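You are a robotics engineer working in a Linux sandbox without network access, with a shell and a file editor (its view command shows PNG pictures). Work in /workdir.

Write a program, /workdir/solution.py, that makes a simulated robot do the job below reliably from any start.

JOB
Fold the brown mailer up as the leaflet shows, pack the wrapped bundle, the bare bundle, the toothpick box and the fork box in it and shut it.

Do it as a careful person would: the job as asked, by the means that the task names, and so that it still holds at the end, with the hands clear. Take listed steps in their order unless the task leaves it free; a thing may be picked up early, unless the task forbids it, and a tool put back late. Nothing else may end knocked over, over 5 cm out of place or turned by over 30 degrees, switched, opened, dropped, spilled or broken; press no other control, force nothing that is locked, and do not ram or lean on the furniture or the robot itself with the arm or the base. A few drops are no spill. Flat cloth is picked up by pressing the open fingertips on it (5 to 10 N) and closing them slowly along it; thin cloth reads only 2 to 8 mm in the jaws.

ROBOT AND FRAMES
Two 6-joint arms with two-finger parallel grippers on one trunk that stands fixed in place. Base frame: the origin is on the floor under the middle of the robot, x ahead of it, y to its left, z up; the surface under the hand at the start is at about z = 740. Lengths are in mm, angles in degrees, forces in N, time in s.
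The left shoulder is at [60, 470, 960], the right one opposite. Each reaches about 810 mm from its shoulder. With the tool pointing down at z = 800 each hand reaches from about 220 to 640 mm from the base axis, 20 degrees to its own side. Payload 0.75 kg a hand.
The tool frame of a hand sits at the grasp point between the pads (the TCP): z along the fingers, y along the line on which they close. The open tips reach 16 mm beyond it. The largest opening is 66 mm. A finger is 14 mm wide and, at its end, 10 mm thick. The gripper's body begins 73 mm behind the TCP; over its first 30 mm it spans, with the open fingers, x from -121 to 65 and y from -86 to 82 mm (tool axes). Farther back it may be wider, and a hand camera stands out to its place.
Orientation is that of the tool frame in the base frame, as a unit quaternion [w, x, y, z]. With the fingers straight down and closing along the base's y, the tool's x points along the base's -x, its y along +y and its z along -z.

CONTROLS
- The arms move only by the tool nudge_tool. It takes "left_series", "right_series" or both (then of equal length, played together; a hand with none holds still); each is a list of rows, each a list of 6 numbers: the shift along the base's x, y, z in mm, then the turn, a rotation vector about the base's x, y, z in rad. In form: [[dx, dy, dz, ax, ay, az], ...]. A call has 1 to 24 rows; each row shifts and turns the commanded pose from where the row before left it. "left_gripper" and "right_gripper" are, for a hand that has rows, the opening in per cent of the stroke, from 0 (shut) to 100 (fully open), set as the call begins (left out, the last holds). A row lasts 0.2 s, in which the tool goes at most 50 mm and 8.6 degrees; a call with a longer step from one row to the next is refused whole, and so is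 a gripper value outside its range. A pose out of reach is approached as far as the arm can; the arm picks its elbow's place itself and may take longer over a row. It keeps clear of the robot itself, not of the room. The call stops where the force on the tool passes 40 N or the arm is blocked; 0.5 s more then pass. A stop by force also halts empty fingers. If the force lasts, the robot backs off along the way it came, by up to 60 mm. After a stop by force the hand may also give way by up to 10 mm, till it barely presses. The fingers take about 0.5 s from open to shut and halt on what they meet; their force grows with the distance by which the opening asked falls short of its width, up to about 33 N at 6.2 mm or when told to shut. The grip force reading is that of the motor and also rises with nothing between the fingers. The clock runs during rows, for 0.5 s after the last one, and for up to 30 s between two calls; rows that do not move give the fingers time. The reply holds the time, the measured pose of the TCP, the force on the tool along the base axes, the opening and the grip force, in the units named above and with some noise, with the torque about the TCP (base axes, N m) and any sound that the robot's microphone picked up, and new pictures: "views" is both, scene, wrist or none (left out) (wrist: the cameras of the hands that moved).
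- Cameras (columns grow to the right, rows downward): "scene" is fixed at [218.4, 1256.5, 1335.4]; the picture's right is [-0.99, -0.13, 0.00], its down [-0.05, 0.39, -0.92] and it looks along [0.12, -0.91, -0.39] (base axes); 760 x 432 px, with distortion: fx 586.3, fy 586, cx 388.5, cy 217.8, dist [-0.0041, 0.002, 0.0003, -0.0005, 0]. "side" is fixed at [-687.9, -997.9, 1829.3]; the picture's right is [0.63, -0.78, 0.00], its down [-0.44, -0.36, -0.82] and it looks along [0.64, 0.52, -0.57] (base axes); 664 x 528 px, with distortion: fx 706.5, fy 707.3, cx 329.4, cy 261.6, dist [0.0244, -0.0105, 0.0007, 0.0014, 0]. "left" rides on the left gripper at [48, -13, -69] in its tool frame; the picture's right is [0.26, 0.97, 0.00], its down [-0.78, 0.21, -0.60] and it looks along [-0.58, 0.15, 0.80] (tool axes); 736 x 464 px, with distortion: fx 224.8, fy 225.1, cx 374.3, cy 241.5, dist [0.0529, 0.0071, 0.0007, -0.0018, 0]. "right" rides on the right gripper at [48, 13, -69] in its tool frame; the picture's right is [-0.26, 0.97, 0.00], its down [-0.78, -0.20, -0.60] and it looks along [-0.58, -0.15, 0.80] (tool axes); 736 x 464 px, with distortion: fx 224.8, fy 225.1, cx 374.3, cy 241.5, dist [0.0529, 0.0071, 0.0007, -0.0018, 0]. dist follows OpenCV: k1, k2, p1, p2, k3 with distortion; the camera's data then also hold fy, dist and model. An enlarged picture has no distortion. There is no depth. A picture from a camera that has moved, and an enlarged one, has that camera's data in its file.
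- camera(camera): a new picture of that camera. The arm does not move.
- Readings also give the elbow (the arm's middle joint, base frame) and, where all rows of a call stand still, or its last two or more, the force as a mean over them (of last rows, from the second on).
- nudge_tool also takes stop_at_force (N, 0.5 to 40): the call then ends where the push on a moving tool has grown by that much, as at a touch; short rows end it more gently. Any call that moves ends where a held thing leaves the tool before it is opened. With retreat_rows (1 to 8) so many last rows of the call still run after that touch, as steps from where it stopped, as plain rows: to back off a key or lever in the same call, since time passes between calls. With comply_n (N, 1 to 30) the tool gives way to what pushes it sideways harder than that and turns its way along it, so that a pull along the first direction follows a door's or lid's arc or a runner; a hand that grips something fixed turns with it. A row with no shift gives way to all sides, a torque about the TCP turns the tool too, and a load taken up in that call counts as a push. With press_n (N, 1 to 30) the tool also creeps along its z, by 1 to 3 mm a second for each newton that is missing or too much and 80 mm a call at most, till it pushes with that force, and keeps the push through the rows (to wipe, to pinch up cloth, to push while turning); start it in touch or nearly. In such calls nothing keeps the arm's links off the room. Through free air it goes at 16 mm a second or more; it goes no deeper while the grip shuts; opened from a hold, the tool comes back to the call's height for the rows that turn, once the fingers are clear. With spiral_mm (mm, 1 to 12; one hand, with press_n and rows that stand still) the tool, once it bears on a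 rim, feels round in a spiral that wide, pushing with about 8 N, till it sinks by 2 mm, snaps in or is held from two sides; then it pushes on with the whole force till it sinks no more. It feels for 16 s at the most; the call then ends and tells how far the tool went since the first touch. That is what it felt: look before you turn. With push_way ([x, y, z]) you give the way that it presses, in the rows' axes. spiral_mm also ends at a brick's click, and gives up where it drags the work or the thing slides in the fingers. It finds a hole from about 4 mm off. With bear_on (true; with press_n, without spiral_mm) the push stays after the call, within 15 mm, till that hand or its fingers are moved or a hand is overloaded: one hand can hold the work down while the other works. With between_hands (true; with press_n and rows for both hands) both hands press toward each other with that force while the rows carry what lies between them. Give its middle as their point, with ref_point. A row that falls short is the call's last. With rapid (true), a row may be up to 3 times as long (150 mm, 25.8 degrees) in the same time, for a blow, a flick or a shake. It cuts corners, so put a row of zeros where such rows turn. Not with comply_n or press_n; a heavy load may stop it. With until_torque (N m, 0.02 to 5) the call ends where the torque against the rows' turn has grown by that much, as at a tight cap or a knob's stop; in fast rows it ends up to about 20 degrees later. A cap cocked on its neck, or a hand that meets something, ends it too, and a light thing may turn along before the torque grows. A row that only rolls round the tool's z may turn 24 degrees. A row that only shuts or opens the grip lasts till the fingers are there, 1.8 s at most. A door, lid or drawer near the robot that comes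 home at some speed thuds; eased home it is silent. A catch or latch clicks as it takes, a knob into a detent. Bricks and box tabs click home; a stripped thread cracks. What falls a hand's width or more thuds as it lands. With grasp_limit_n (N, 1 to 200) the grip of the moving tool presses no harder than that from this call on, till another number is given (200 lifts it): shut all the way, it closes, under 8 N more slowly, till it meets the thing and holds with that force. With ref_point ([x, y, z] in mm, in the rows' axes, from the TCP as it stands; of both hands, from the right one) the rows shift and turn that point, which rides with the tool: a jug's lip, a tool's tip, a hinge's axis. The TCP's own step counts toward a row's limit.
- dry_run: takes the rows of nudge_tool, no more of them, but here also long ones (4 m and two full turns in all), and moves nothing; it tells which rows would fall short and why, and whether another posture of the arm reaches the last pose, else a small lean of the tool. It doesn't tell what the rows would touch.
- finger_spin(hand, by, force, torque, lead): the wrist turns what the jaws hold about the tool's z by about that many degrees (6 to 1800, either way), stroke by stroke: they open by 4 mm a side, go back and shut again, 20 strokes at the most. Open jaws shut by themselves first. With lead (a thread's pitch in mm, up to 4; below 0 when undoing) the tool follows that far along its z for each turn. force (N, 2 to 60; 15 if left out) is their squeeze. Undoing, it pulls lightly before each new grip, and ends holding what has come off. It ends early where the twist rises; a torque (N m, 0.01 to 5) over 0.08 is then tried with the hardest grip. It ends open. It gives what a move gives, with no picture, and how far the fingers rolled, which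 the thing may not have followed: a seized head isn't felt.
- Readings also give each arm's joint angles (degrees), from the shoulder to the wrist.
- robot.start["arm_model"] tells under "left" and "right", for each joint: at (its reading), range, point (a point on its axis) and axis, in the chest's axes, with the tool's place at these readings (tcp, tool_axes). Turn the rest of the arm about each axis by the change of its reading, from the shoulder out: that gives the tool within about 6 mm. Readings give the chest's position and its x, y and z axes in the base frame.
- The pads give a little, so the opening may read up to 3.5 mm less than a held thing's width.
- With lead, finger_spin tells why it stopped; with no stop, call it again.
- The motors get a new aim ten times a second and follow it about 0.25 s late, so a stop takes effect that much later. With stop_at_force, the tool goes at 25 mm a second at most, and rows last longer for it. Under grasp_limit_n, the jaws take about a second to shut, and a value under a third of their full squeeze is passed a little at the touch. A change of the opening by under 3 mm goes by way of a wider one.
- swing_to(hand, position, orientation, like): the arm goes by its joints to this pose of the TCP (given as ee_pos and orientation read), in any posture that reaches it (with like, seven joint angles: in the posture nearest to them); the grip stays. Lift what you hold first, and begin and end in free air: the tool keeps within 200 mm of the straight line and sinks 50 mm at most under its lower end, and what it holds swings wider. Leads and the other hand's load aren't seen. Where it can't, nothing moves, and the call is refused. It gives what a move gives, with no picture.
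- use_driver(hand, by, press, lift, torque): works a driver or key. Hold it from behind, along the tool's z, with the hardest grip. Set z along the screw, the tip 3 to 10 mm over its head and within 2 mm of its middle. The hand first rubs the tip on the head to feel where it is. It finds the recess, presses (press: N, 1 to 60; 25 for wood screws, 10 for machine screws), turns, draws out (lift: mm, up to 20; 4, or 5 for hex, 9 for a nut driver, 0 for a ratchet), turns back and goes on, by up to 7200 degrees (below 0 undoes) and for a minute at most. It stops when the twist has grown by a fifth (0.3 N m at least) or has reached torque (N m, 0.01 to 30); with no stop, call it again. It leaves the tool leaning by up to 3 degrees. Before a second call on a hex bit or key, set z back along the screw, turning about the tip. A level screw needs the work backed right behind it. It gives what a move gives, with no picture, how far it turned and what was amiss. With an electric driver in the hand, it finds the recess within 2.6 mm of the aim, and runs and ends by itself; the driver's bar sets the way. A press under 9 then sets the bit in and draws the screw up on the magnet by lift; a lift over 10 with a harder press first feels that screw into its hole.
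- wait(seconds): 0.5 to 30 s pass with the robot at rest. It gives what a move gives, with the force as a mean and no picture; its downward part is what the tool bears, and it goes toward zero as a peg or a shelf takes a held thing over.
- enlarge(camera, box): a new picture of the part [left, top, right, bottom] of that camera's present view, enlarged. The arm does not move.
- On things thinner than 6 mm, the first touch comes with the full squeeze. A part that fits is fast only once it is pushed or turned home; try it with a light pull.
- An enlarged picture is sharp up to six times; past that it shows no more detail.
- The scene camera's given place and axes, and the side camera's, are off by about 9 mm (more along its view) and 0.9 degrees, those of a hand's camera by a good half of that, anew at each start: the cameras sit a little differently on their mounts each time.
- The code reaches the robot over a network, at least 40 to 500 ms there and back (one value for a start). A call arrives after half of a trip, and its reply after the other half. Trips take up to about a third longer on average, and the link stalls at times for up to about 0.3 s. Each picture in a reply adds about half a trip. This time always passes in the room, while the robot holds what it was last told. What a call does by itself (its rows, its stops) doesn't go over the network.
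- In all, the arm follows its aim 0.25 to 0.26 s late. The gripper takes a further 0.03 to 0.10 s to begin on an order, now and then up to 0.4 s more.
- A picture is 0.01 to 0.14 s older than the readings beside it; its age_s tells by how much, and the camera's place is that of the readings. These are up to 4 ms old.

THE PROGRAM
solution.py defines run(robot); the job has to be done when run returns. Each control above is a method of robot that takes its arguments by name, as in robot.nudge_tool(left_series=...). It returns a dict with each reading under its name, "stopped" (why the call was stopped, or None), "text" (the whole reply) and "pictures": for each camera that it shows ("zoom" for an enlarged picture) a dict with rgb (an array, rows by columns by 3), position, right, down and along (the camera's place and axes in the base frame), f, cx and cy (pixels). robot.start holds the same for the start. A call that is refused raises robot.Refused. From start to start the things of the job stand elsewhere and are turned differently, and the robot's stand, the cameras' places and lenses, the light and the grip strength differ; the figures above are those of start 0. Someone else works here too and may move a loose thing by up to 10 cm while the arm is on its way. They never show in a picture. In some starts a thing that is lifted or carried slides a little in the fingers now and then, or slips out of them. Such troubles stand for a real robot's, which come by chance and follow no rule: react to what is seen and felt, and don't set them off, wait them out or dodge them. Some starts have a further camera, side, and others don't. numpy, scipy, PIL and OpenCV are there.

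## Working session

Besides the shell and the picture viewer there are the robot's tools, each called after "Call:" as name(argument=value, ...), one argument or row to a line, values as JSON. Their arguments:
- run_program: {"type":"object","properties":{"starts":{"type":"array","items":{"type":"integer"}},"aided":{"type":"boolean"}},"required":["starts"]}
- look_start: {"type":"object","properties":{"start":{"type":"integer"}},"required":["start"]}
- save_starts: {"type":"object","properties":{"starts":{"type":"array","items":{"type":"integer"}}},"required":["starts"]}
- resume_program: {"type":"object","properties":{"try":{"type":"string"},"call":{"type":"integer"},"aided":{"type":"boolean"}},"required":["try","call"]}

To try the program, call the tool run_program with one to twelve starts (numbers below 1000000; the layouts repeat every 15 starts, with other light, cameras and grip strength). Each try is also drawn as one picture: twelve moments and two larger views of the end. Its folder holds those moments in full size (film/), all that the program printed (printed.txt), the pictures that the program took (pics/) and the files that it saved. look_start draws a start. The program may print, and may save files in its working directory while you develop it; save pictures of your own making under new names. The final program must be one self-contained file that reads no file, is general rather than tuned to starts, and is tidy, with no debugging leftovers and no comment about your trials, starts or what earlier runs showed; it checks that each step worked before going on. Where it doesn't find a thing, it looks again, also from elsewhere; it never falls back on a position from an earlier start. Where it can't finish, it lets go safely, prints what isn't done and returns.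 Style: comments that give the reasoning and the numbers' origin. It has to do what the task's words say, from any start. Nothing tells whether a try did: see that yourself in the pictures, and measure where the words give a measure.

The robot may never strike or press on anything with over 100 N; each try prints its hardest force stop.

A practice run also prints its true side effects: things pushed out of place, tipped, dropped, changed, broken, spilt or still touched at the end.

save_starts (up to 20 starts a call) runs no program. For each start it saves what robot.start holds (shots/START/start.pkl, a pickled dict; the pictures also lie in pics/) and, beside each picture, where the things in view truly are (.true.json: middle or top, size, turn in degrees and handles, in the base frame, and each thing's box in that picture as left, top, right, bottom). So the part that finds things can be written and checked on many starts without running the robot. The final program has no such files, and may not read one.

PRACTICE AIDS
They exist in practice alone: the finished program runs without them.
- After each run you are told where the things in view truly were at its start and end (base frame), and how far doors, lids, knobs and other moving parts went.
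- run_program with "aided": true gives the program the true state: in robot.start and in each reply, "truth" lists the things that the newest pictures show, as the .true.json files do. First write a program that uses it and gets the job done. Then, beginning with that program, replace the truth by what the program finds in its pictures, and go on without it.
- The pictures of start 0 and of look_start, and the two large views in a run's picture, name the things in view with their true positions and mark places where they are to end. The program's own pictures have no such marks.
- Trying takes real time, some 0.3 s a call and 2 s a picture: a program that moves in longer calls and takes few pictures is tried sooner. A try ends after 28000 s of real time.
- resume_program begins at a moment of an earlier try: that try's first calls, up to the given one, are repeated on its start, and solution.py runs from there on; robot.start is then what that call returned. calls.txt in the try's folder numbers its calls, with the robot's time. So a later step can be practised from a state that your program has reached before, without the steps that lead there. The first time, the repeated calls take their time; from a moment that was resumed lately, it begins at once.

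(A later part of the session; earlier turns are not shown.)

```bash
cd /workdir; cat src/i_walls.py src/j_sides.py
```

```text
FACE = np.array([PAD_X, 0, TIP[2]])      # the lower edge of the shut fingers' face on the camera's side


def tilted(frame, degrees):
    """The floor's frame when it is raised about the back crease."""
    return frame @ turn_about(np.array([HALF_DEPTH, 0, CARD / 2]), EY, degrees)


class Walls(Cell):
    def hold_down(self, hand, T, force=15.0):
        """Sets the shut fingers on the card at the pose T and presses."""
        self.move({hand: pose(p=25 * EZ) @ T}, grip={hand: 0}, free=[hand])
        self.move({hand: [T, (T, -force * EZ)]}, speed=30)

    def lift_edge(self, hand, crease, radius, push):
        """Lifts a flat panel's cut edge by friction. `crease` lies on the table with x from that edge to the crease.

        Returns the function that gives both hands' places for an angle.
        """
        holder = other(hand)
        way, held = crease[:3, 0], self.arms[holder].goal
        press = self.arms[holder].push
        level = [0.0]

        def finger(x, z, lean, up=0.0):
            return crease @ hand_pose((x, 0, z + level[0]), (np.tan(np.radians(lean)), 0, -1), EX, FACE - up * EZ)

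        def arc(angles, force, lean=None, rise=0.0, up=0.0):
            poses = [finger(-radius * np.cos(np.radians(a)), radius * np.sin(np.radians(a)),
                            min(a - 8, 24) if lean is None else lean, up) for a in angles]
            return {hand: [(T, force * way + rise * EZ) for T in poses], holder: [(held, press - 0.6 * force * way)]}

        def butt(lean):
            self.move({hand: [finger(-radius - 7, 0, lean), (finger(-radius - 7, 0, lean), -3 * EZ)], holder: [(held, press)]}, speed=20)
            level[0] = np.clip(apply(self.arms[hand].pose, FACE)[2] - TABLE, -4, 4)
            self.move({hand: [(finger(-radius, 0, lean), -2 * EZ)]}, speed=15)
            self.move(arc([0], push, lean, -1), speed=10)

        def ahead():
            return (tip_of(self.arms[hand].pose) - tip_of(self.arms[hand].goal)) @ way
        for attempt in range(6):
            self.move({hand: finger(-radius - 8, 6, -8)}, speed=60, grip={hand: 0}, free=[hand])
            butt(-8)
            if attempt == 0:
                rise = np.degrees(np.arange(1, 5) * 2.5 / radius)
                self.move(arc(rise, push, -8), speed=10)
                self.move(arc(rise[1:2], push, -8), speed=15)
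                self.move({hand: [arc(rise[1:2], 0, -8)[hand][0], finger(-radius - 7, 6, -8)], holder: [(held, press)]}, speed=15)
                continue
            before = ahead()
            for low, top, speed in ((0, 10, 15), (10, 22, 25)):
                self.move(arc(steps(low, top, 2), push, rise=1), speed=speed)
                LOG("lift", level[0], before, ahead(), ANG(self.reply))
                if ahead() - before > (5 if top == 10 else 10):
                    break
            else:
                return arc
            self.move({hand: [arc([top], 0)[hand][0], finger(-radius - 12, 60, 0)], holder: [(held, press)]}, speed=40)
        raise Trouble("an edge keeps slipping off the finger")

    def raise_front_edge(self):
        self.move({"right": self.at("right", (-120, 100, 90), across=EX)}, grip={"right": 0})
        self.hold_down("left", self.at("left", (103, 35, CARD)))
        self.move({"right": self.at("right", (-128, 35, 50), across=EX)})
        arc = self.lift_edge("right", self.frame @ pose(p=(HALF_DEPTH, -35, 0)), HALF_DEPTH + 112, 8.0)
        self.move(arc([25], 6.0, rise=2), speed=40)
        self.move(arc(steps(25, 66, 5), 3.0, rise=2, up=6), speed=40)
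        self.wait(20)
        self.move(arc(steps(66, 34, 5), 1.0, up=6), speed=40)
        self.move({"right": pose(p=self.frame[:3, :3] @ (-22, 0, -5)) @ self.arms["right"].goal}, speed=25)

    def fold_front_wall(self):
        flat, tilt = self.frame, self.angles["back"]
        home = on_table(361, flat[1, 3], 4)

        def grip(angle, frame, x=-86.0):
            return self.on("right", "front", {"front": angle}, (x, 95, 0), (1, -0.22, 0), EY, frame=frame)
        raised = tilted(flat, tilt)
        slant = raised @ turn_about(np.array([-99.0, 0, CARD / 2]), EY, 22) @ inv(raised)
        self.move({"right": slant @ grip(0, raised, -128)}, grip={"right": 56}, free=["right"])
        self.move({"right": slant @ grip(0, raised)}, speed=60)
        self.set_grip("right", 0)
        LOG("pinch", self.arms["right"].opening, ANG(self.reply))
        self.move({"left": [self.arms["left"].goal, self.back_off("left", 50), self.at("left", (0, 230, 170))]})
        self.move({"right": [grip(a, raised) for a in steps(22, 40, 8)]}, speed=50)
        self.move({"right": [(grip(40 + 40 * s, tilted(flat, tilt * (1 - s))), -4 * EZ) for s in steps(0, 1, 0.2)]}, speed=50)
        self.move({"right": [(grip(80 + 25 * s, blend(flat, home, s)), -3 * EZ) for s in steps(0, 1, 0.2)]}, speed=50)
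        self.frame = home
        self.move({"right": [(grip(a, home), -6 * EZ) for a in steps(105, 131, 6)]}, speed=50)
        self.wait(40)
        self.move({"right": [grip(a, home) for a in steps(131, 80, 8)]}, speed=50)

    def fold_back_wall(self):
        def grip(angle, y=102.0):
            return self.on("left", "tuck", {"back": angle}, (242, y, 0), -EY, EX)
        rest = self.angles["back"]
        self.move({"left": [grip(rest + 25, 200), grip(rest, 145)]}, grip={"left": 56}, free=["left"])
        self.move({"left": grip(rest)}, speed=60)
        self.set_grip("left", 0)
        self.set_grip("right", 24)
        self.move({"right": self.back_off("right", 55)})
        self.move({"right": self.at("right", (0, 40, 85), (0.25, 0, -1), EX)}, grip={"right": 0})
        self.hold_down("right", self.at("right", (0, 25, CARD), (0.25, 0, -1), EX))
        self.move({"left": [grip(a) for a in steps(rest, 90, 6)]}, speed=60)
        self.move({"left": [(grip(90), -8 * EZ)], "right": [self.arms["right"].goal]}, speed=60)
        self.move({"right": [self.back_off("right", 70), self.at("right", (-60, 260, 130), across=(0, 1, 0))]})
        self.move({"left": [(grip(a), -8 * EZ) for a in steps(90, 133, 6)]}, speed=60)
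        LOG(ANG(self.reply))
        self.wait(40)
        self.move({"left": [(grip(a), -4 * EZ) for a in steps(133, 80, 6)]}, speed=60)
        self.move({"left": grip(80)})
        self.set_grip("left", 50)
        self.move({"left": self.back_off("left", 60)})


HEEL = np.array([-PAD_X, 0, TIP[2]])
CROOK = np.array([-PAD_X, 0, LEDGE])


class Sides(Walls):
    def hold_floor(self, hand, y=35.0):
        T = self.at(hand, (-3, y, CARD), (0.25, -0.1, -1), EX)
        self.travel(hand, pose(p=85 * EZ) @ T)
        self.hold_down(hand, T, 20.0)

    def leave_floor(self, hand):
        T = self.arms[hand].goal
        self.move({hand: [T, pose(p=85 * EZ) @ T]}, speed=90)
        self.move({hand: self.parked(hand)}, speed=170)

    def ear_finger(self, hand, wall, angle, gap=0.0):
        """The shut fingers' end against the outer face of an ear that stands at this angle."""
        along, across = ((0.15, -0.1 - angle / 700, -1), -EX) if wall == "front" else ((0.2, -1.05 - angle / 900, -1), -EX)
        R = self.at(hand, (0, 0, 0), along, across)[:3, :3]
        ear = panel_poses(self.frame, {**self.angles, f"{hand} {wall} ear": angle})[f"{hand} {wall} ear"]
        stout = np.abs(ear[:3, 2] @ R[:, :2]) @ (PAD_X, PAD_Y)
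        x = (HALF_DEPTH + 29) * (-1 if wall == "front" else 1)
        return pose(R, apply(ear, (x, SIDE[hand] * (EAR_Y + 36), -CARD / 2 - stout - gap)) - R @ TIP)

    def fold_ear(self, hand, wall):
        first = self.ear_finger(hand, wall, self.angles[f"{hand} {wall} ear"], 12)
        self.travel(hand, first @ pose(p=(0, 0, -70)))
        self.move({hand: first}, speed=80)
        self.move({hand: [self.ear_finger(hand, wall, a) for a in steps(0, 134, 12)]}, speed=50)
        LOG(hand, wall, ANG(self.reply))
        self.wait(10)
        self.move({hand: [self.ear_finger(hand, wall, a) for a in steps(134, 62, 12)]}, speed=50)
        self.move({hand: self.back_off(hand, 70)}, speed=90)
        LOG(hand, wall, ANG(self.reply))

    def raise_side(self, hand):
        s, radius = SIDE[hand], INNER_END - HALF_LENGTH
        self.travel(hand, self.at(hand, (-2, 268, 40), across=-EY))
        arc = self.lift_edge(hand, self.frame @ pose(rot(EZ, -90 * s), (0, s * HALF_LENGTH, 0)), radius, 8.0)
        self.move(arc([28], 5.0, rise=1, up=4), speed=25)
        self.move(arc(steps(28, 45, 7), 1.0, up=10), speed=40)
        LOG("45", ANG(self.reply))

    def side_finger(self, hand, y, z, lean, point, x=-22.0):
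        """The shut fingers at a side wall, the camera inward and the wrist leaning outward."""
        return self.at(hand, (x, y, z), (0, -np.tan(np.radians(lean)), -1), -EY, point)

    def on_inner_wall(self, hand, angle, radius, push, z=64.0):
        """Pushes the inner wall, turned in by this angle from upright, at that far from its crease."""
        c, s = np.cos(np.radians(angle)), np.sin(np.radians(angle))
        T = self.side_finger(hand, 135 - radius * s + CARD / 2 * c, z + radius * c + CARD / 2 * s, 38, FACE if angle < 52 else HEEL)
        return T, push * self.frame[:3, :3] @ (0, -SIDE[hand] * c, -s)

    def roll_side(self, hand):
        radius = INNER_END - HALF_LENGTH - 10
        self.move({hand: [self.side_finger(hand, HALF_LENGTH + 1.5 + radius * np.cos(a), radius * np.sin(a), 24 + 14 * s, FACE, -22 * s)
                          for s in steps(0, 1, 0.2) for a in [np.radians(45 + 45 * s)]]}, speed=70)
        LOG("up", ANG(self.reply))
        self.move({hand: [self.on_inner_wall(hand, *step, z=61) for step in ((20, 45, 0), (40, 42, 2), (65, 34, 4), (90, 29, 6))]}, speed=40)
        LOG("over", ANG(self.reply))
        self.move({hand: [self.on_inner_wall(hand, *step) for step in ((110, 26, 8), (125, 25, 9), (140, 25, 10))]}, speed=30)
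        LOG("down", ANG(self.reply))
        SAVE(self, 'down' + hand)
        self.shut_side(hand)

    def lean_on(self, paths, **options):
        """A move under a heavy push. The joints' friction can lift the reading to the robot's 40 N stop."""
        for _ in range(3):
            try:
                return self.move(paths, **options)
            except Halt:
                pass

    def shut_side(self, hand):
        held = self.arms[other(hand)].goal
        self.clicks = 0
        for attempt in range(4):
            for lean in (38, 30, 23, 17, 12, 7, 2, -2, -6, -9, -12, -14, -16) + (-16,) * 8:
                T = self.side_finger(hand, np.interp(lean, (0, 38), (123, 133)), np.interp(lean, (-16, 38), (58, 66)), lean, CROOK)
                force = self.frame[:3, :3] @ (0, SIDE[hand] * np.interp(lean, (10, 38), (15, 0)), -np.interp(lean, (0, 38), (28, 20)))
                self.lean_on({hand: (T, force), other(hand): (held, -20 * EZ - 0.6 * force * (1, 1, 0))}, speed=20)
                self.wait(4)
                crook = apply(inv(self.frame) @ self.arms[hand].pose, CROOK)
                LOG(lean, apply(inv(true_pose(self.reply)), apply(self.arms[hand].pose, CROOK)), np.round(self.arms[hand].force).astype(int), ANG(self.reply))
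                if self.clicks >= 2 or crook[2] < 52:
                    break
            self.lean_on({hand: (T, force / 3), other(hand): (held, -20 * EZ)}, speed=20)
            if self.clicks >= 2:
                break
            self.lean_on({hand: [(self.side_finger(hand, 124, 74, 5, CROOK), force * (0.5, 0.5, 0)), self.on_inner_wall(hand, 145, 25, 9)]}, speed=30)
            LOG("again", ANG(self.reply))
        self.move({hand: [self.side_finger(hand, 120, 66, -6, CROOK), self.side_finger(hand, 120, 80, 3, CROOK), self.side_finger(hand, 135, 125, 3, CROOK, -35)]}, speed=60)
```

```bash
cd /workdir; cat src/e_fit.py src/x_geom.py src/y_debug.py; cat build.sh exp/e23.py tmp/fake.py tmp/show.sh tmp/snaps.py
```

```text
def lineage(name):
    """The hinges that move a panel."""
    return [] if name == "floor" else lineage(PANELS[name][0]) + [name]


MOVED_BY = np.array([[hinge in lineage(name) for hinge in HINGES] for name in NAMES])


def outline_points(view, poses):
    """Rim points that the model shows against something other than card: panel, place, pixel, outward way."""
    panel = RIM[:, 0].astype(int)
    T = np.array([poses[name] for name in NAMES])[panel]
    mid = np.einsum("nij,nj->ni", T[:, :3, :2], RIM[:, 1:3]) + T[:, :3, 3]
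    out = np.einsum("nij,nj->ni", T[:, :3, :2], RIM[:, 3:5])
    face = T[:, :3, 2]
    eye = view.pose[:3, 3]
    # The plane through the eye and the edge touches the card at whichever face lies farther out.
    across = np.cross(np.cross(face, out), mid - eye)
    across *= np.sign((across * out).sum(1, keepdims=True)) / np.linalg.norm(across, axis=1, keepdims=True)
    points = mid + face * np.sign((across * face).sum(1, keepdims=True)) * CARD / 2
    pixels, depth = view.project(points)
    way = (across @ view.pose[:3, :3])[:, :2]
    way /= np.linalg.norm(way, axis=1, keepdims=True) + 1e-9
    keep = (depth > 25) & view.inside(pixels, 4)
    _, reach = cast(poses, eye, mid - 0.7 * out - eye)
    keep &= reach > 1 - 2.5 / np.maximum(depth, 1)
    behind, _ = cast(poses, eye, view.rays(np.stack([pixels + way * 3, pixels + way * 6])))
    keep &= (behind < 0).all(0)
    return panel[keep], points[keep], pixels[keep], way[keep]


def peak(score, curve):
    """Per row: where the score is highest, refined by a parabola through the curve, and that score."""
    best = np.clip(score.argmax(1), 1, score.shape[1] - 2)
    rows = np.arange(len(best))
    a, b, c = curve[rows, best - 1], curve[rows, best], curve[rows, best + 1]
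    return best + np.clip(0.5 * (a - c) / np.minimum(a - 2 * b + c, -1e-6), -1, 1), score[rows, best]


def find_outline(view, pixels, way, span):
    """Along each normal: the offset (px) of the step from warm card to paler ground, and a 0..1 weight."""
    steps = np.arange(-span - 5, span + 6)
    where = pixels[:, None] + way[:, None] * steps[None, :, None]
    warm, light = sample(view.warm, where), sample(view.light, where)
    n = len(steps) - 10

    def band(values, first):
        return sum(values[:, first + k:first + k + n] for k in range(3)) / 3
    drop = band(warm, 1) - band(warm, 7)
    lit = np.minimum(band(light, 0), band(light, 8)) > view.dark
    slope = warm[:, 4:4 + n] - warm[:, 6:6 + n]
    score = np.where(lit & (drop > 0.18), slope, 0) * (1 - 0.5 * (steps[5:-5] / span) ** 2)
    offset, height = peak(score, slope)
    hidden = ~lit[:, max(0, span - 3):span + 4].any(1) & (height <= 0.04)
    return offset - span, np.where(hidden, -1.0, height > 0.04)


def pull_of(view, points, way):
    """Pixels gained along `way` per mm that each point moves, in the camera's axes; and the points in those axes."""
    c = apply(inv(view.pose), points)
    return np.column_stack([way, -(way * c[:, :2]).sum(1) / c[:, 2]]) * view.K[0, 0] / c[:, 2:], c


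class Fit:
    """Fits the mailer's frame, its creases and the cameras' poses to the edges in some pictures.

    Each unknown is tied to its first value by a standard deviation; a crease without one stays as given.
    """

    def __init__(self, views, frame, angles, frame_sd, angle_sd, camera_sd, spans):
        self.views, self.frame, self.angles = views, frame, dict(angles)
        first = [frame, np.array([angles.get(name, 0.0) for name in HINGES])] + [view.pose for view in views]
        sd = np.concatenate([frame_sd, [angle_sd.get(name, 0) for name in HINGES], *camera_sd])
        stiffness = 1 / np.maximum(sd, 1e-5) ** 2
        for span in spans:
            found = [self.measure(view, span) for view in views]
            for _ in range(3):
                J, miss, weight = self.linearise(found, span)
                now = np.array([self.angles.get(name, 0.0) for name in HINGES])
                drift = np.concatenate([untwist(inv(first[0]) @ self.frame), now - first[1]]
                                       + [untwist(inv(T) @ view.pose) for T, view in zip(first[2:], views)])
                # Wide searches find many wrong edges, so they count for less against the first values.
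                self.evidence = J.T @ (J * weight[:, None])
                tie = stiffness * max(1.0, span / 3) ** 2
                step = np.linalg.solve(self.evidence + np.diag(tie), J.T @ (weight * miss) - tie * drift)
                self.frame = self.frame @ twist(step[:6])
                self.angles = dict(zip(HINGES, now + step[6:6 + len(HINGES)]))
                for k, view in enumerate(views):
                    view.pose = view.pose @ twist(step[6 + len(HINGES) + 6 * k:])
        self.doubt = dict(zip(HINGES, np.sqrt(np.diag(np.linalg.inv(self.evidence + np.diag(stiffness))))[6:]))
        self.panel = np.concatenate([f[0] for f in found])
        self.matched = weight > 0.4
        self.share = self.matched.mean() if len(weight) else 0.0

    def measure(self, view, span):
        poses = panel_poses(self.frame, self.angles)
        panel, points, pixels, way = outline_points(view, poses)
        offset, weight = find_outline(view, pixels, way, span)
        seen = weight >= 0
        T = np.array([inv(poses[name]) for name in NAMES])[panel]
        flat = np.einsum("nij,nj->ni", T[:, :3, :3], points) + T[:, :3, 3]
        return panel[seen], flat[seen], (pixels + way * offset[:, None])[seen], way[seen], weight[seen]

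    def linearise(self, found, span):
        poses = panel_poses(self.frame, self.angles)
        stack = np.array([poses[name] for name in NAMES])
        pivots = np.array([apply(poses[name], [*PANELS[name][1], 0]) for name in HINGES])
        axes = np.array([poses[name][:3, :3] @ np.cross([*PANELS[name][2], 0], EZ) for name in HINGES])
        blocks, misses, weights = [], [], []
        for k, (view, (panel, flat, target, way, weight)) in enumerate(zip(self.views, found)):
            points = np.einsum("nij,nj->ni", stack[panel, :3, :3], flat) + stack[panel, :3, 3]
            miss = ((target - view.project(points)[0]) * way).sum(1)
            pull, c = pull_of(view, points, way)
            world = pull @ view.pose[:3, :3].T
            J = np.zeros((len(panel), 6 + len(HINGES) + 6 * len(self.views)))
            J[:, :3] = world @ self.frame[:3, :3]
            J[:, 3:6] = np.cross(points - self.frame[:3, 3], world) @ self.frame[:3, :3]
            lever = np.cross(points[:, None] - pivots, world[:, None])
            J[:, 6:6 + len(HINGES)] = np.radians((lever * axes).sum(2)) * MOVED_BY[panel]
            J[:, 6 + len(HINGES) + 6 * k:][:, :6] = np.column_stack([-pull, -np.cross(c, pull)])
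            blocks.append(J)
            misses.append(miss)
            weights.append(weight / (1 + (miss / (0.3 * span)) ** 2) ** 2)
        return np.concatenate(blocks), np.concatenate(misses), np.concatenate(weights)


def table_warmth(view):
    """How warm the bare table looks in this camera. Card lies 0.4 above it, and nothing large lies below."""
    grid = np.stack(np.meshgrid(np.arange(270, 640, 8.0), np.arange(-450, 500, 8.0), [TABLE]), -1).reshape(-1, 3)
    pixels, depth = view.project(grid)
    pixels = pixels[view.inside(pixels) & (depth > 20)]
    if len(pixels) < 50:
        raise Trouble("a picture does not show the table")
    warm = sample(view.warm, pixels)[sample(view.light, pixels) > view.dark + 0.3]
    low = np.percentile(warm, 15)
    return np.median(warm[warm < low + 0.18])


def find_blank(view):
    """The flat blank's rough frame, as seen from the view's pose, and the share of the picture that agrees."""
    cell, corner = 5.0, np.array([-50.0, -550.0])
    grid = np.stack(np.meshgrid(corner[0] + cell * np.arange(200), corner[1] + cell * np.arange(220), [TABLE]), -1)[:, :, 0]
    pixels, depth = view.project(grid)
    warm = sample(view.warm, pixels) - table_warmth(view)
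    seen = view.inside(pixels) & (depth > 20) & (sample(view.light, pixels) > view.dark)
    card = (np.where((warm > 0.22) & (warm < 0.65), 1, -1) * seen).astype(np.float32)
    around = np.stack(np.meshgrid(*[cell * np.arange(-62, 63)] * 2), -1)
    best = (-np.inf,)
    for yaw in np.arange(-45.0, 46, 3):
        shape = (panel_at(around @ rot(EZ, yaw)[:2, :2]) >= 0).astype(np.uint8)
        template = (2.0 * shape - cv2.dilate(shape, np.ones((11, 11), np.uint8))).astype(np.float32)
        _, score, _, at = cv2.minMaxLoc(cv2.matchTemplate(card, template, cv2.TM_CCORR))
        if score > best[0]:
            shown = (np.abs(template) * seen[at[1]:at[1] + 125, at[0]:at[0] + 125]).sum()
            best = (score, on_table(*(corner + cell * (np.array(at) + 62)), yaw), score / max(shown, 2000))
    return best[1], best[2]


def finger_edges():
    """Points on the outline of the open fingers' ends (tool frame), the outline's way there, and the way out."""
    rows = []
    for s in (1, -1):
        for u in np.arange(3.0, 36, 3):
            rows.append([(8.3 + 0.2 * u, s * (OPEN / 2 + 2.3 + 0.434 * u), 16 - u), (0.2, s * 0.434, -1), (1, s * 0.3, 0.3)])
            rows.append([(-1.5 - 0.361 * u, s * (OPEN / 2 + 0.099 * u), 16 - u), (-0.361, s * 0.099, -1), (-1, -s, 0)])
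        rows += [[(x, s * OPEN / 2, 16), (1, 0, 0), (0, -s, 1)] for x in (1.0, 3.4, 5.8)]
    return np.array(rows).transpose(1, 0, 2)


MOUNT_SD = spread((3, 3, 6), 0.35)       # the task's "good half" of 9 mm and 0.9 degrees, most along the view


def fit_mount(views, given):
    """Where a hand camera sits in the tool frame, from its open black fingers; also that fit's information."""
    points, along, outward = finger_edges()
    view, x = views[0], np.zeros(6)
    grey = np.median([v.rgb.astype(np.float32).mean(2) for v in views], 0).astype(np.float32)
    for span in (26, 16, 8, 4, 3):
        mount = given @ twist(x)
        pixels = view.project(points, mount)[0]
        way = (view.project(points + along, mount)[0] - pixels)[:, ::-1] * [1, -1]
        way *= (np.sign(((view.project(points + outward, mount)[0] - pixels) * way).sum(1)) / np.hypot(*way.T))[:, None]
        steps = np.arange(-span - 3, span + 4)
        profile = sample(grey, pixels[:, None] + way[:, None] * steps[None, :, None])
        slope = profile[:, 4:-2] - profile[:, 2:-4]
        offset, height = peak(slope * (profile[:, 6:] > 1.6 * profile[:, :-6]), slope)
        target, seen = pixels + way * (offset - span)[:, None], height > 12

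        def misses(x):
            miss = ((view.project(points, given @ twist(x))[0] - target) * way).sum(1)
            return np.concatenate([miss * seen / max(0.7, span / 6), x / MOUNT_SD])
        result = least_squares(misses, x, loss="cauchy", x_scale=MOUNT_SD)
        x = result.x
    if (seen & (np.abs(result.fun[:-6]) < 1.5)).mean() < 0.6:
        raise Trouble("a hand camera does not show its fingertips")
    return given @ twist(x), result.jac.T @ result.jac


from scipy.spatial import cKDTree, ConvexHull
def _box(x,y,z): return np.array([(a,b,c) for a in x for b in y for c in z],float)
def _surf(V,d=3.5):
    H=ConvexHull(V); out=[]
    for t in V[H.simplices]:
        n=int(max(np.linalg.norm(t[0]-t[1]),np.linalg.norm(t[0]-t[2]),np.linalg.norm(t[1]-t[2]))/d)+1
        a,b=np.meshgrid(np.arange(n+1),np.arange(n+1)); k=a+b<=n
        out.append(t[0]+a[k,None]/n*(t[1]-t[0])+b[k,None]/n*(t[2]-t[0]))
    P=np.concatenate(out); return P[np.unique(np.round(P/(d*.7)).astype(int),axis=0,return_index=True)[1]]
PAD=_box((-7,7),(0,9.5),(16,-13)); FING0=_box((-7.8,7.8),(1.5,15.4),(-13,-20.5))
FING=_box((-17.8,14),(1.5,23.3),(-20.5,-44)); FING2=_box((-25.7,25.7),(4,25.3),(-44,-73))
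def _cyl(r,z0,z1): return np.array([(r*np.cos(a),r*np.sin(a),z) for a in np.arange(8)*np.pi/4 for z in (z0,z1)])
def _fixed(s): return {'rail':_box((-21,21),(-82,82),(-73,-99)),'plate':_box((-34,34),(-35,35),(-95,-99)),'cube':_box((39,65),(-s*13-13,-s*13+13),(-67,-93)),'motor':_box((-39,14),(-23,23),(-88,-133)),
   'd405':np.array([(x,y,z) for x,z in ((-118,-114),(-103,-90),(-62,-113),(-76,-138),(-38,-133),(-38,-115)) for y in (-23,23)],float),'wrist':_cyl(40,-133,-225)}
_S={'pad':_surf(PAD,2),'fing':np.concatenate([_surf(FING),_surf(FING0)]),'fing2':_surf(FING2)}; _F={h:{k:(V,_surf(V,4.5)) for k,V in _fixed(SIDE[h]).items()} for h in HANDS}
_FORE=_cyl(36,0,300); _FORES=_surf(_FORE,9)
_DT={n:cv2.distanceTransform((PANEL_MAP!=k).astype(np.uint8),cv2.DIST_L2,5)/MAP_SCALE for k,n in enumerate(NAMES)}
def card_gap(P,poses,names=NAMES):
    best=(1e9,None)
    for n in names:
        L=apply(inv(poses[n]),P); c=(L[:,:2]-MAP_ORIGIN)*MAP_SCALE; cc=np.clip(c,0,np.array(PANEL_MAP.shape[::-1])-1); i=np.round(cc).astype(int)
        d=np.hypot(_DT[n][i[:,1],i[:,0]]+np.linalg.norm(c-cc,axis=1)/MAP_SCALE,np.maximum(np.abs(L[:,2])-1.5,0)).min()
        if d<best[0]: best=(d,n)
    return best

def cloud(hand,chain,q,g):
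    T,ax,pt=chain.frames(q); out={}
    for s,n in ((1,'+'),(-1,'-')):
        for k in ('pad','fing','fing2'): out[k+n]=apply(T,(_S[k][::3]+[0,g/2,0])*[1,s,1])
    for k,(V,S) in _F[hand].items(): out[k]=apply(T,S[::3])
    out['fore']=apply(hand_pose(pt[2],pt[3]-pt[2],ax[1],np.zeros(3)),_FORES[::2])
    return out
CHECK=[1]
def PLAN(rig,plan,speed,grip):
    if not CHECK[0] or getattr(rig,'frame',None) is None: return
    poses=panel_poses(rig.frame,{**rig.angles,**TRUE}); worst={}; n=len(plan['left'])
    moving=[h for h in HANDS if np.abs(plan[h][-1][0]-rig.arms[h].aim-rig.arms[h].offset).max()>0.5]
    if not moving: return
    for i in range(n):
        C={h:cloud(h,rig.arms[h].chain,plan[h][i][0],(grip or {}).get(h,rig.arms[h].opening)) for h in HANDS}
        for h in moving:
            for k,P in C[h].items():
                found=[]
                if k[:3] not in ("pad","fin") or (speed>=100 and i>=2): found.append((*card_gap(P,poses),6))
                if k[:3] not in ('pad','fin'): found.append((P[:,2].min()-TABLE,'table',25))
                found.append((np.maximum(P[:,0]-160,P[:,2]-838).min(),'stand',8))
                found.append((np.maximum(np.maximum(640-P[:,0],P[:,1]+80),P[:,2]-980).min(),'leaflet',10))
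                for d,name,lim in found:
                    key='%s %s/%s'%(h[0].upper(),k.strip('+-'),name)
                    if d<lim and d<worst.get(key,(99,))[0]: worst[key]=(d,i)
        if i%2==0:
            d=cKDTree(np.concatenate(list(C['left'].values()))[::2]).query(np.concatenate(list(C['right'].values()))[::2],distance_upper_bound=40)[0].min()
            if d<25 and d<worst.get('hands',(99,))[0]: worst['hands']=(d,i)
    if worst:
        import sys
        f=sys._getframe(2); LOG('  NEAR %s:%s:%d'%((f.f_back or f).f_code.co_name,f.f_code.co_name,f.f_lineno),'#%d'%(rig.robot.n+1),'; '.join('%s %.0f@%d/%d'%(k,d,i,n) for k,(d,i) in worst.items()))


import pickle
_LOG = []
_T0 = time.time()
def LOG(*a):
    _LOG.append(' '.join(np.array2string(np.asarray(x), precision=1, suppress_small=True, max_line_width=300, formatter={'float_kind': lambda v: '%.1f' % v, 'int_kind': str}) if isinstance(x, np.ndarray) else ('%.2f' % x if isinstance(x, float) else str(x)) for x in a))
    open('log.txt', 'w').write('\n'.join(_LOG) + '\n')
_CALLS = [0]
QUIET = [0]; JERR = [0]
DATA = []
def TRACE(rig, paths):
    NOTE(rig.reply)
    if QUIET[0] and not rig.reply['stopped'] and 'out of reach' not in rig.reply['text']: return
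    r = rig.reply
    o = ['  #%d t=%.1f' % (rig.robot.n, r['time_s'])]
    for h in paths:
        a = rig.arms[h]
        F = getattr(rig, 'frame', np.eye(4))
        o += [h[0].upper(), apply(inv(F), tip_of(a.pose)), 'err', (tip_of(a.pose) - tip_of(a.goal)) @ F[:3, :3], 'F', np.round(a.force).astype(int)] + (['op', '%.1f' % a.opening] if a.opening > 0.3 else [])
    if JERR[0]: o += [np.round(10 * (rig.arms[h].joints - rig.arms[h].aim)).astype(int) for h in paths]
    if r['stopped']: o += ['STOPPED', r['stopped'][:230]]
    extra = [l for l in r['text'].split('\n') if not l.startswith(('time_s', 'left', 'right', 'chest')) and l.strip()]
    if 'truth' in r: o += [ANG(r)]
    LOG(*o, *[e[:150] for e in extra if 'picture' not in e and 'camera' not in e and not e.startswith('stop')], *[l[:200] for l in r['text'].split('\n') if 'out of reach' in l])
SEEN={}
def ANG(r):
    NOTE(r); o=[]
    for k,v in TRUE.items():
        if abs(v-SEEN.get(k,0))>0.7: o.append('%s=%.0f'%(k.replace('left ','L').replace('right ','R').replace(' ','_'),v)); SEEN[k]=v
    m=' '.join('%d,%d,%d/%d/%d' % (*t['centre'], (t['yaw']+180)%180-90, t['tilt']) for t in r.get('truth', []) if t['name'] == 'brown mailer')
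    if m!=SEEN.get('m'): o.append('| '+m); SEEN['m']=m
    return ' '.join(o)
class Counting:
    def __init__(self, robot, n=0):
        self._r, self.n, self.start, self.Refused = robot, n, robot.start, robot.Refused
    def __getattr__(self, name):
        f = getattr(self._r, name)
        def g(**k):
            self.n += 1
            r = f(**k)
            for l in r['text'].split('\n'):
                if any(w in l for w in ('click', 'thud', 'sound', 'crack', 'heard')): LOG('  SOUND #%d' % self.n, l[:160])
            return r
        return g
def SAVE(job, name):
    r, rep = job.robot, job.reply
    job.robot = None; job.reply = {k: v for k, v in rep.items() if k != 'pictures'}
    d = dict(job.__dict__); d['arms'] = {h: dict(a.__dict__, chain=a.chain.__dict__) for h, a in job.arms.items()}
    pickle.dump((r.n, d), open('ck_%s.pkl' % name, 'wb'))
    job.robot, job.reply = r, rep
    LOG('CHECKPOINT', name, 'call', r.n, 'real %.0f' % (time.time() - _T0))
def LOAD(cls, robot, path):
    n, d = pickle.load(open(path, 'rb'))
    job = cls.__new__(cls); job.__dict__.update(d); job.robot = Counting(robot, n); job.arms = {}
    for h, a in d['arms'].items():
        arm = Arm.__new__(Arm); arm.push = NO_PUSH; arm.__dict__.update(a); arm.chain = Chain.__new__(Chain); arm.chain.__dict__.update(a['chain']); job.arms[h] = arm
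    JOB.append(job); TRUE.update(job.angles)
    return job
_SN = [0]
def SNAP(job, tag, centre=(0, 0, 40), width=420, cam='scene'):
    c = apply(inv(job.scene), apply(job.frame, centre)); uv = c[:2] / c[2] * job.scene_K[0, 0] + job.scene_K[:2, 2]; w = width / c[2] * job.scene_K[0, 0]
    x0 = np.clip(uv[0] - w / 2, 0, 760 - w); y0 = np.clip(uv[1] - w * 0.284, 0, 432 - w * .568)
    r = job.robot.enlarge(camera='scene', box=[int(x0), int(y0), int(x0 + w), int(y0 + w * 0.568)])
    im = np.ascontiguousarray(r['pictures']['zoom']['rgb'][..., ::-1]).copy(); _SN[0] += 1
    cv2.putText(im, '%d %s' % (_SN[0], tag), (5, 24), 0, 0.8, (0, 0, 255), 2); cv2.imwrite('snap_%02d.jpg' % _SN[0], im)
    LOG('SNAP', _SN[0], tag, ANG(r), *[x for h,a in job.arms.items() for x in (h[0].upper(), (tip_of(a.pose)-tip_of(a.goal))@job.frame[:3,:3], 'op%.1f'%a.opening)])
    return r


def run(robot):
    try: go(robot)
    except Trouble as e:
        LOG('TROUBLE',e)
        if JOB: SNAP(JOB[0],'trouble',(0,0,60),560)
JOB=[]
TRUE={}
def short(n): return n[13:].replace('wall top','top').replace(' wall','').replace('lid wing','wing').replace('tuck flap','tuck')
def NOTE(r):
    for t in r.get('truth',[]):
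        if 'now' in t and t['name'].startswith('brown mailer '): TRUE[short(t['name'])]=t['now']
def true_pose(r):
    T={t['name']:t for t in r['truth']}; m=T['brown mailer']
    A=[(0,0)]; B=[m['centre'][:2]]
    for n,p in {'left outer wall':(0,137.2),'right outer wall':(0,-137.2),'front wall':(-55.5,0),'back wall':(55.5,0)}.items():
        if 'brown mailer '+n in T: A.append(p); B.append(T['brown mailer '+n]['pivot'][:2])
    A=np.array(A,float);B=np.array(B,float); a=A-A.mean(0); b=B-B.mean(0); y0=np.radians((m['yaw']+180)%180-90); w=8000
    yaw=np.arctan2((a[:,0]*b[:,1]-a[:,1]*b[:,0]).sum()+w*np.sin(y0),(a*b).sum()+w*np.cos(y0)); R=rot(EZ,np.degrees(yaw))
    return pose(R,np.append(B.mean(0)-R[:2,:2]@A.mean(0),740))
def PEEK(j,frame=True):
    r=j.reply; NOTE(r); j.angles.update({k:v for k,v in TRUE.items() if k in HINGES})
    if frame:
        F=true_pose(r); d=inv(j.frame)@F; j.frame=F
        LOG('PEEK moved',d[:2,3],'%.1f'%yaw_of(d),ANG(r))
    else: LOG('PEEK',ANG(r))
#!/bin/sh
# usage: build.sh exp/eNN.py
cd /workdir; cat src/[a-y]_*.py "$@" > solution.py; python3 -m py_compile solution.py


def go(robot):
    j=LOAD(Sides,robot,'/workdir/runs/055_start4/ck_45right.pkl'); QUIET[0]=1; ANG(robot.start)
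    for hand in ('right','left'):
        if hand=='left':
            j.hold_floor(other(hand),80)
            j.raise_side(hand); PEEK(j); SAVE(j,'45'+hand)
        if TRUE[hand+' outer']<20: return
        j.roll_side(hand)
        j.move({hand:j.parked(hand)}); j.leave_floor(other(hand)); PEEK(j); SAVE(j,'E'+hand)
        SNAP(j,'done',(0,0,60),480)
        if j.clicks<2: return
# dry run of steps with an ideal robot: prints the clearance warnings
exec(open('/workdir/tmp/geom.py').read())
def LOG(*a): print(*[np.round(x,1) if isinstance(x,(np.ndarray,float)) else x for x in a])
def SNAP(*a,**k): pass
def TRACE(*a): pass
def SAVE(*a): pass
class Fake:
    n=0; t=0
    def __init__(s,j): s.j=j; s.g={h:a.opening for h,a in j.arms.items()}
    def reply(s):
        r={'stopped':None,'text':'','time_s':s.t,'truth':[]}
        for h,a in s.j.arms.items():
            T=a.chain.forward(a.aim); x,y,z,w=Rotation.from_matrix(T[:3,:3]).as_quat()
            r.update({h+'_orientation':[w,x,y,z],h+'_ee_pos':T[:3,3],h+'_joint angles':np.insert(a.aim,2,0),h+'_opening':s.g[h],h+'_ft_force':[0,0,0]})
        return r
    def nudge_tool(s,**k):
        s.n+=1; s.t+=0.8+0.2*len(k['left_series'])
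        for h in HANDS:
            R=np.array(k[h+'_series']); assert np.linalg.norm(R[:,:3],axis=1).max()<50 and np.degrees(np.linalg.norm(R[:,3:],axis=1).max())<8.6, 'row too long'
            if h+'_gripper' in k: s.g[h]=k[h+'_gripper']*.66
        return s.reply()
    def wait(s,seconds): s.t+=seconds; return s.reply()
def fake(cls,path,frame=None):
    class R: start={}; Refused=Exception
    j=LOAD(cls,R,path); j.robot=Fake(j)
    if frame is not None:
        for a in j.arms.values(): a.aim=a.chain.inverse(frame@inv(j.frame)@a.goal)-a.offset; a.joints=a.aim.copy(); a.sent=a.command(a.aim)
        j.frame=frame
    return j
#!/bin/sh
# usage: show.sh [ids] [cols]  -> log and snaps of the newest run
cd /workdir; d=$(ls -d runs/* | tail -1); echo $d; cut -c1-${W:-420} $d/log.txt | tail -${N:-60}; grep -A12 Traceback $d/printed.txt | tail -8; python3 tmp/snaps.py $(basename $d) ${1:-all} ${2:-3} 2>/dev/null
import sys,glob,cv2,numpy as np
d=sorted(glob.glob('/workdir/runs/%s*'%sys.argv[1]))[-1]; fs=sorted(glob.glob(d+'/snap_*.jpg'))
cols=int(sys.argv[3]) if len(sys.argv)>3 else 3
if len(sys.argv)>2 and sys.argv[2]!='all': fs=[d+'/snap_%02d.jpg'%int(i) for i in sys.argv[2].split(',')]
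w=min(760,1500//cols); h=int(w*.571)
ims=[cv2.resize(cv2.imread(f),(w,h),interpolation=cv2.INTER_AREA) for f in fs]
while len(ims)%cols: ims.append(np.zeros_like(ims[0]))
cv2.imwrite('/workdir/tmp/p.png',np.vstack([np.hstack(ims[i:i+cols]) for i in range(0,len(ims),cols)]))
```

```bash
cd /workdir; cat tmp/util.py tmp/geom.py; ls runs/056_start4; tail -5 runs/056_start4/calls.txt | cut -c1-300; ls runs/056_start4/film
```

```text
import json, glob, pickle, sys
sys.path.insert(0,'/workdir/tmp')
for _f in sorted(glob.glob('/workdir/src/[a-y]_*.py')): exec(compile(open(_f).read(),_f,'exec'))
np.set_printoptions(precision=2,suppress=True,linewidth=200)
def loadpic(p):
    j=json.load(open(p[:-4]+'.json')); j['rgb']=cv2.imread(p)[...,::-1]; return j
def true_frame(things):
    T={t['name']:t for t in things}
    c=np.array(T['brown mailer']['centre'][:2]); yaw=np.radians(T['brown mailer']['yaw']+90)
    F={'left inner wall':(0,201),'right inner wall':(0,-201),'left outer wall':(0,137.2),'right outer wall':(0,-137.2),'left wall top':(0,194.4),'right wall top':(0,-194.4),'front wall':(-55.5,0),'back wall':(55.5,0),'left front ear':(-84.7,133.8),'right front ear':(-84.7,-133.8),'left back ear':(84.7,133.8),'right back ear':(84.7,-133.8)}
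    A=[(0,0)];B=[c]
    for n,p in F.items():
        if 'brown mailer '+n in T: A.append(p);B.append(T['brown mailer '+n]['pivot'][:2])
    A=np.array(A,float);B=np.array(B,float); a=A-A.mean(0); b=B-B.mean(0)
    yaw=np.arctan2((a[:,0]*b[:,1]-a[:,1]*b[:,0]).sum(),(a*b).sum()); R=rot(EZ,np.degrees(yaw))
    return pose(R,np.append(B.mean(0)-R[:2,:2]@A.mean(0),740))
def draw(view,frame,angles,im=None,col=(0,255,0),scale=1):
    if im is None: im=cv2.resize(np.ascontiguousarray(view.rgb[...,::-1]),None,fx=scale,fy=scale,interpolation=cv2.INTER_CUBIC)
    P=panel_poses(frame,angles)
    for n in NAMES:
        c=np.array(PANELS[n][3],float); pts=np.concatenate([np.linspace(a,b,12) for a,b in zip(c,np.roll(c,-1,0))])
        W=apply(P[n],np.c_[pts,np.zeros(len(pts))]); uv,d=view.project(W)
        k,t=cast(P,view.pose[:3,3],W-view.pose[:3,3]); vis=(t>0.985)&(d>5)
        uv=(uv+0.5)*scale-0.5
        for i in range(len(uv)-1):
            if vis[i] and vis[i+1] and np.abs(uv[i:i+2]).max()<5000: cv2.line(im,tuple(np.round(uv[i]*8).astype(int)),tuple(np.round(uv[i+1]*8).astype(int)),col,1,cv2.LINE_AA,3)
    return im
def tile(ims,cols,path,w=None):
    w=w or ims[0].shape[1]; h=int(ims[0].shape[0]*w/ims[0].shape[1])
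    def fit(m):
        k=min(w/m.shape[1],h/m.shape[0]); m=cv2.resize(m,(int(m.shape[1]*k),int(m.shape[0]*k)),interpolation=cv2.INTER_AREA); o=np.zeros((h,w,3),np.uint8); o[:m.shape[0],:m.shape[1]]=m; return o
    ims=[fit(m) for m in ims]
    while len(ims)%cols: ims.append(np.zeros_like(ims[0]))
    cv2.imwrite(path,np.vstack([np.hstack(ims[i:i+cols]) for i in range(0,len(ims),cols)]))
exec(open('/workdir/tmp/util.py').read())
from scipy.spatial import cKDTree, ConvexHull
def _box(x,y,z): return np.array([(a,b,c) for a in x for b in y for c in z],float)
def _surf(V,d=3.5):
    H=ConvexHull(V); out=[]
    for t in V[H.simplices]:
        n=int(max(np.linalg.norm(t[0]-t[1]),np.linalg.norm(t[0]-t[2]),np.linalg.norm(t[1]-t[2]))/d)+1
        a,b=np.meshgrid(np.arange(n+1),np.arange(n+1)); k=a+b<=n
        out.append(t[0]+a[k,None]/n*(t[1]-t[0])+b[k,None]/n*(t[2]-t[0]))
    P=np.concatenate(out); return P[np.unique(np.round(P/(d*.7)).astype(int),axis=0,return_index=True)[1]]
PAD=_box((-7,7),(0,9.5),(16,-12))
FING=_box((-17.5,15.5),(1.5,22),(-12.5,-40)); FING2=_box((-25.5,25.5),(4,26.5),(-40,-73))
def _cyl(r,z0,z1): return np.array([(r*np.cos(a),r*np.sin(a),z) for a in np.arange(8)*np.pi/4 for z in (z0,z1)])
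def _fixed(s): return {'rail':_box((-21,21),(-82,82),(-73,-99)),'plate':_box((-34,34),(-35,35),(-95,-99)),'cube':_box((39,65),(-s*13-13,-s*13+13),(-67,-93)),'motor':_box((-39,14),(-23,23),(-88,-133)),
   'd405':np.array([(x,y,z) for x,z in ((-118,-114),(-103,-90),(-62,-113),(-76,-138),(-38,-133),(-38,-115)) for y in (-23,23)],float),'wrist':_cyl(40,-133,-225)}
_S={'pad':_surf(PAD,2),'fing':_surf(FING),'fing2':_surf(FING2)}; _F={h:{k:(V,_surf(V,4.5)) for k,V in _fixed(SIDE[h]).items()} for h in HANDS}
_FORE=_cyl(36,0,300); _FORES=_surf(_FORE,9)
_start=pickle.load(open('/workdir/shots/0/start.pkl','rb')); CH={h:Chain(_start,h) for h in HANDS}; 
def parts(hand,T,g=0,q=None):
    out={}
    for s,n in ((1,'+'),(-1,'-')):
        for k,V in (('pad',PAD),('fing',FING),('fing2',FING2)): out[k+n]=tuple(apply(T,(P+[0,g/2,0])*[1,s,1]) for P in (V,_S[k]))
    for k,(V,S) in _F[hand].items(): out[k]=(apply(T,V),apply(T,S))
    q=CH[hand].inverse(T); _,ax,pt=CH[hand].frames(q)
    F=hand_pose(pt[2],pt[3]-pt[2],ax[1],np.zeros(3)); out['fore']=(apply(F,_FORE),apply(F,_FORES))
    return out,q
_DT={n:cv2.distanceTransform((PANEL_MAP!=k).astype(np.uint8),cv2.DIST_L2,5)/MAP_SCALE for k,n in enumerate(NAMES)}
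def card_gap(P,poses,names=NAMES):
    best=(1e9,None)
    for n in names:
        L=apply(inv(poses[n]),P); c=(L[:,:2]-MAP_ORIGIN)*MAP_SCALE; cc=np.clip(c,0,np.array(PANEL_MAP.shape[::-1])-1); i=np.round(cc).astype(int)
        d=np.hypot(_DT[n][i[:,1],i[:,0]]+np.linalg.norm(c-cc,axis=1)/MAP_SCALE,np.maximum(np.abs(L[:,2])-1.5,0)).min()
        if d<best[0]: best=(d,n)
    return best
def gaps(frame,angles,hands,limit=12,skip=('pad+','pad-')):
    """hands: {hand:(T,opening)} -> text of everything nearer than limit"""
    poses=panel_poses(frame,angles); out=[]; PP={}
    for h,(T,g) in hands.items():
        P,q=parts(h,T,g); PP[h]=P; m=CH[h].margin(T); o=[]
        if m<limit or abs(q[4])<12 or abs(q[3])>150: o.append('LIMIT %.0f q=%s'%(m,np.round(q).astype(int)))
        for k,(V,S) in P.items():
            if k in skip: continue
            d,n=card_gap(S,poses)
            if d<(limit if k[:4]!='fing' else 1.5): o.append('%s/%s %.0f'%(k,n,d))
            z=S[:,2].min()-TABLE
            if k[:4]!='fing' and z<25+limit/2: o.append('%s/table %.0f'%(k,z))
            st=np.maximum(S[:,0]-160,S[:,2]-838).min()
            if st<limit: o.append('%s/stand %.0f'%(k,st))
            lf=np.maximum(np.maximum(640-S[:,0],S[:,1]+80),S[:,2]-980).min()
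            if lf<limit: o.append('%s/leaflet %.0f'%(k,lf))
        out.append(h[0].upper()+': '+', '.join(o))
    if len(PP)==2:
        A,B=[np.concatenate([s for v,s in PP[h].values()]) for h in HANDS]; d,i=cKDTree(A).query(B); k=d.argmin()
        nm=[np.concatenate([[n]*len(s) for n,(v,s) in PP[h].items()]) for h in HANDS]
        if d[k]<limit+15: out.append('hands %s/%s %.0f'%(nm[0][i[k]],nm[1][k],d[k]))
    return ' | '.join(out)
def show(frame,angles,hands,az=-60,el=25,size=480,span=520,centre=(0,0,70),text=''):
    d=np.array([np.cos(np.radians(az))*np.cos(np.radians(el)),np.sin(np.radians(az))*np.cos(np.radians(el)),np.sin(np.radians(el))]); d=frame[:3,:3]@d
    r=unit(np.cross(EZ,d)); u=np.cross(d,r); c=apply(frame,centre); Z=np.full((size,size),-1e9); im=np.full((size,size,3),255,np.uint8)
    yy,xx=np.mgrid[:size,:size]
    def face(V,col):
        n=np.cross(V[1]-V[0],V[2]-V[0])
        if np.linalg.norm(n)<1e-6: n=np.cross(V[2]-V[0],V[-1]-V[0])
        n=unit(n); p=np.c_[(V-c)@r,-(V-c)@u]*size/span+size/2; m=np.zeros((size,size),np.uint8); cv2.fillPoly(m,[np.round(p).astype(np.int32)],1)
        if abs(n@d)<0.03: cv2.polylines(im,[np.round(p).astype(np.int32)],True,tuple(int(x*.6) for x in col),2); return
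        k=m>0; z=((V[0]-c)@n-((xx[k]-size/2)*(r@n)-(yy[k]-size/2)*(u@n))*span/size)/(n@d); w=z>Z[k]
        idx=tuple(a[w] for a in np.nonzero(k)); Z[idx]=z[w]; im[idx]=np.array(col)*(0.55+0.45*abs(n@unit([.3,.5,.8])))
    P=panel_poses(frame,angles)
    for k,n in enumerate(NAMES): face(apply(P[n],np.c_[PANELS[n][3],np.zeros(len(PANELS[n][3]))]),(120+k*7%30,180+k*13%30,230))
    for h,(T,g) in hands.items():
        for k,(V,S) in parts(h,T,g)[0].items():
            for t in V[ConvexHull(V).simplices]: face(t,(0,0,255) if k[:3]=='pad' else (230,130,90) if h=='left' else (110,190,110))
    cv2.putText(im,text,(4,16),0,.5,(0,0,0),1); return im
def AT(frame,hand,place,along=(0,0,-1),across=(-1,0,0),point=TIP):
    m=np.array([1,SIDE[hand],1]); return frame@hand_pose(m*place,m*along,m*across,m*point)
TRUTH=[json.load(open('/workdir/shots/%d/pics/000_scene.true.json'%k))['things'] for k in range(15)]
FRAMES=[true_frame(t) for t in TRUTH]
def check(tag,angles,spec,frames=(0,),limit=10):
    """spec: {hand:(args of AT, opening)}"""
    for k in frames:
        F=FRAMES[k] if isinstance(k,int) else k
        print(tag,k if isinstance(k,int) else '',gaps(F,angles,{h:(AT(F,h,*a),g) for h,(a,g) in spec.items()},limit))
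def pic(angles,spec,k=0,**kw):
    F=FRAMES[k] if isinstance(k,int) else k
    return show(F,angles,{h:(AT(F,h,*a),g) for h,(a,g) in spec.items()},**kw)
def ON(frame,angles,hand,panel,place,along,across,point=TIP):
    m=np.array([1,SIDE[hand],1]); P=panel_poses(frame,angles); n=panel if panel in P else hand+' '+panel
    return P[n]@hand_pose(m*place,m*along,m*across,m*point)
def tilted(F,t): return F@turn_about(np.array([HALF_DEPTH,0,1.5]),EY,t)
CORN=[on_table(x,y,w) for x,y,w in ((380,55,-14),(392,55,-12),(380,-15,11),(392,10,8),(380,0,-15),(385,40,2))]
SK=[]
def g2(*a): return ','.join(x for x in gaps(*a).replace('L: ','L, ').replace('R: ','R, ').replace(' | ',', ').split(', ') if x and not (x.startswith('fing') and any(s in x for s in SK)))
HOME=[on_table(362,y,0) for y in (-15,60)]
calls.txt
ck_45left.pkl
ck_Eleft.pkl
ck_Eright.pkl
ck_downleft.pkl
ck_downright.pkl
film
film.png
log.txt
pics
printed.txt
snap_01.jpg
snap_02.jpg
solution.py
192 690.5 s nudge_tool
193 692.6 s nudge_tool
194 696.1 s nudge_tool
195 698.2 s nudge_tool
196 698.4 s enlarge
00_404s.png
01_426s.png
02_449s.png
03_473s.png
04_500s.png
05_526s.png
06_560s.png
07_591s.png
08_625s.png
09_659s.png
10_696s.png
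11_699s.png
```

View /workdir/runs/056_start4/snap_02.jpg

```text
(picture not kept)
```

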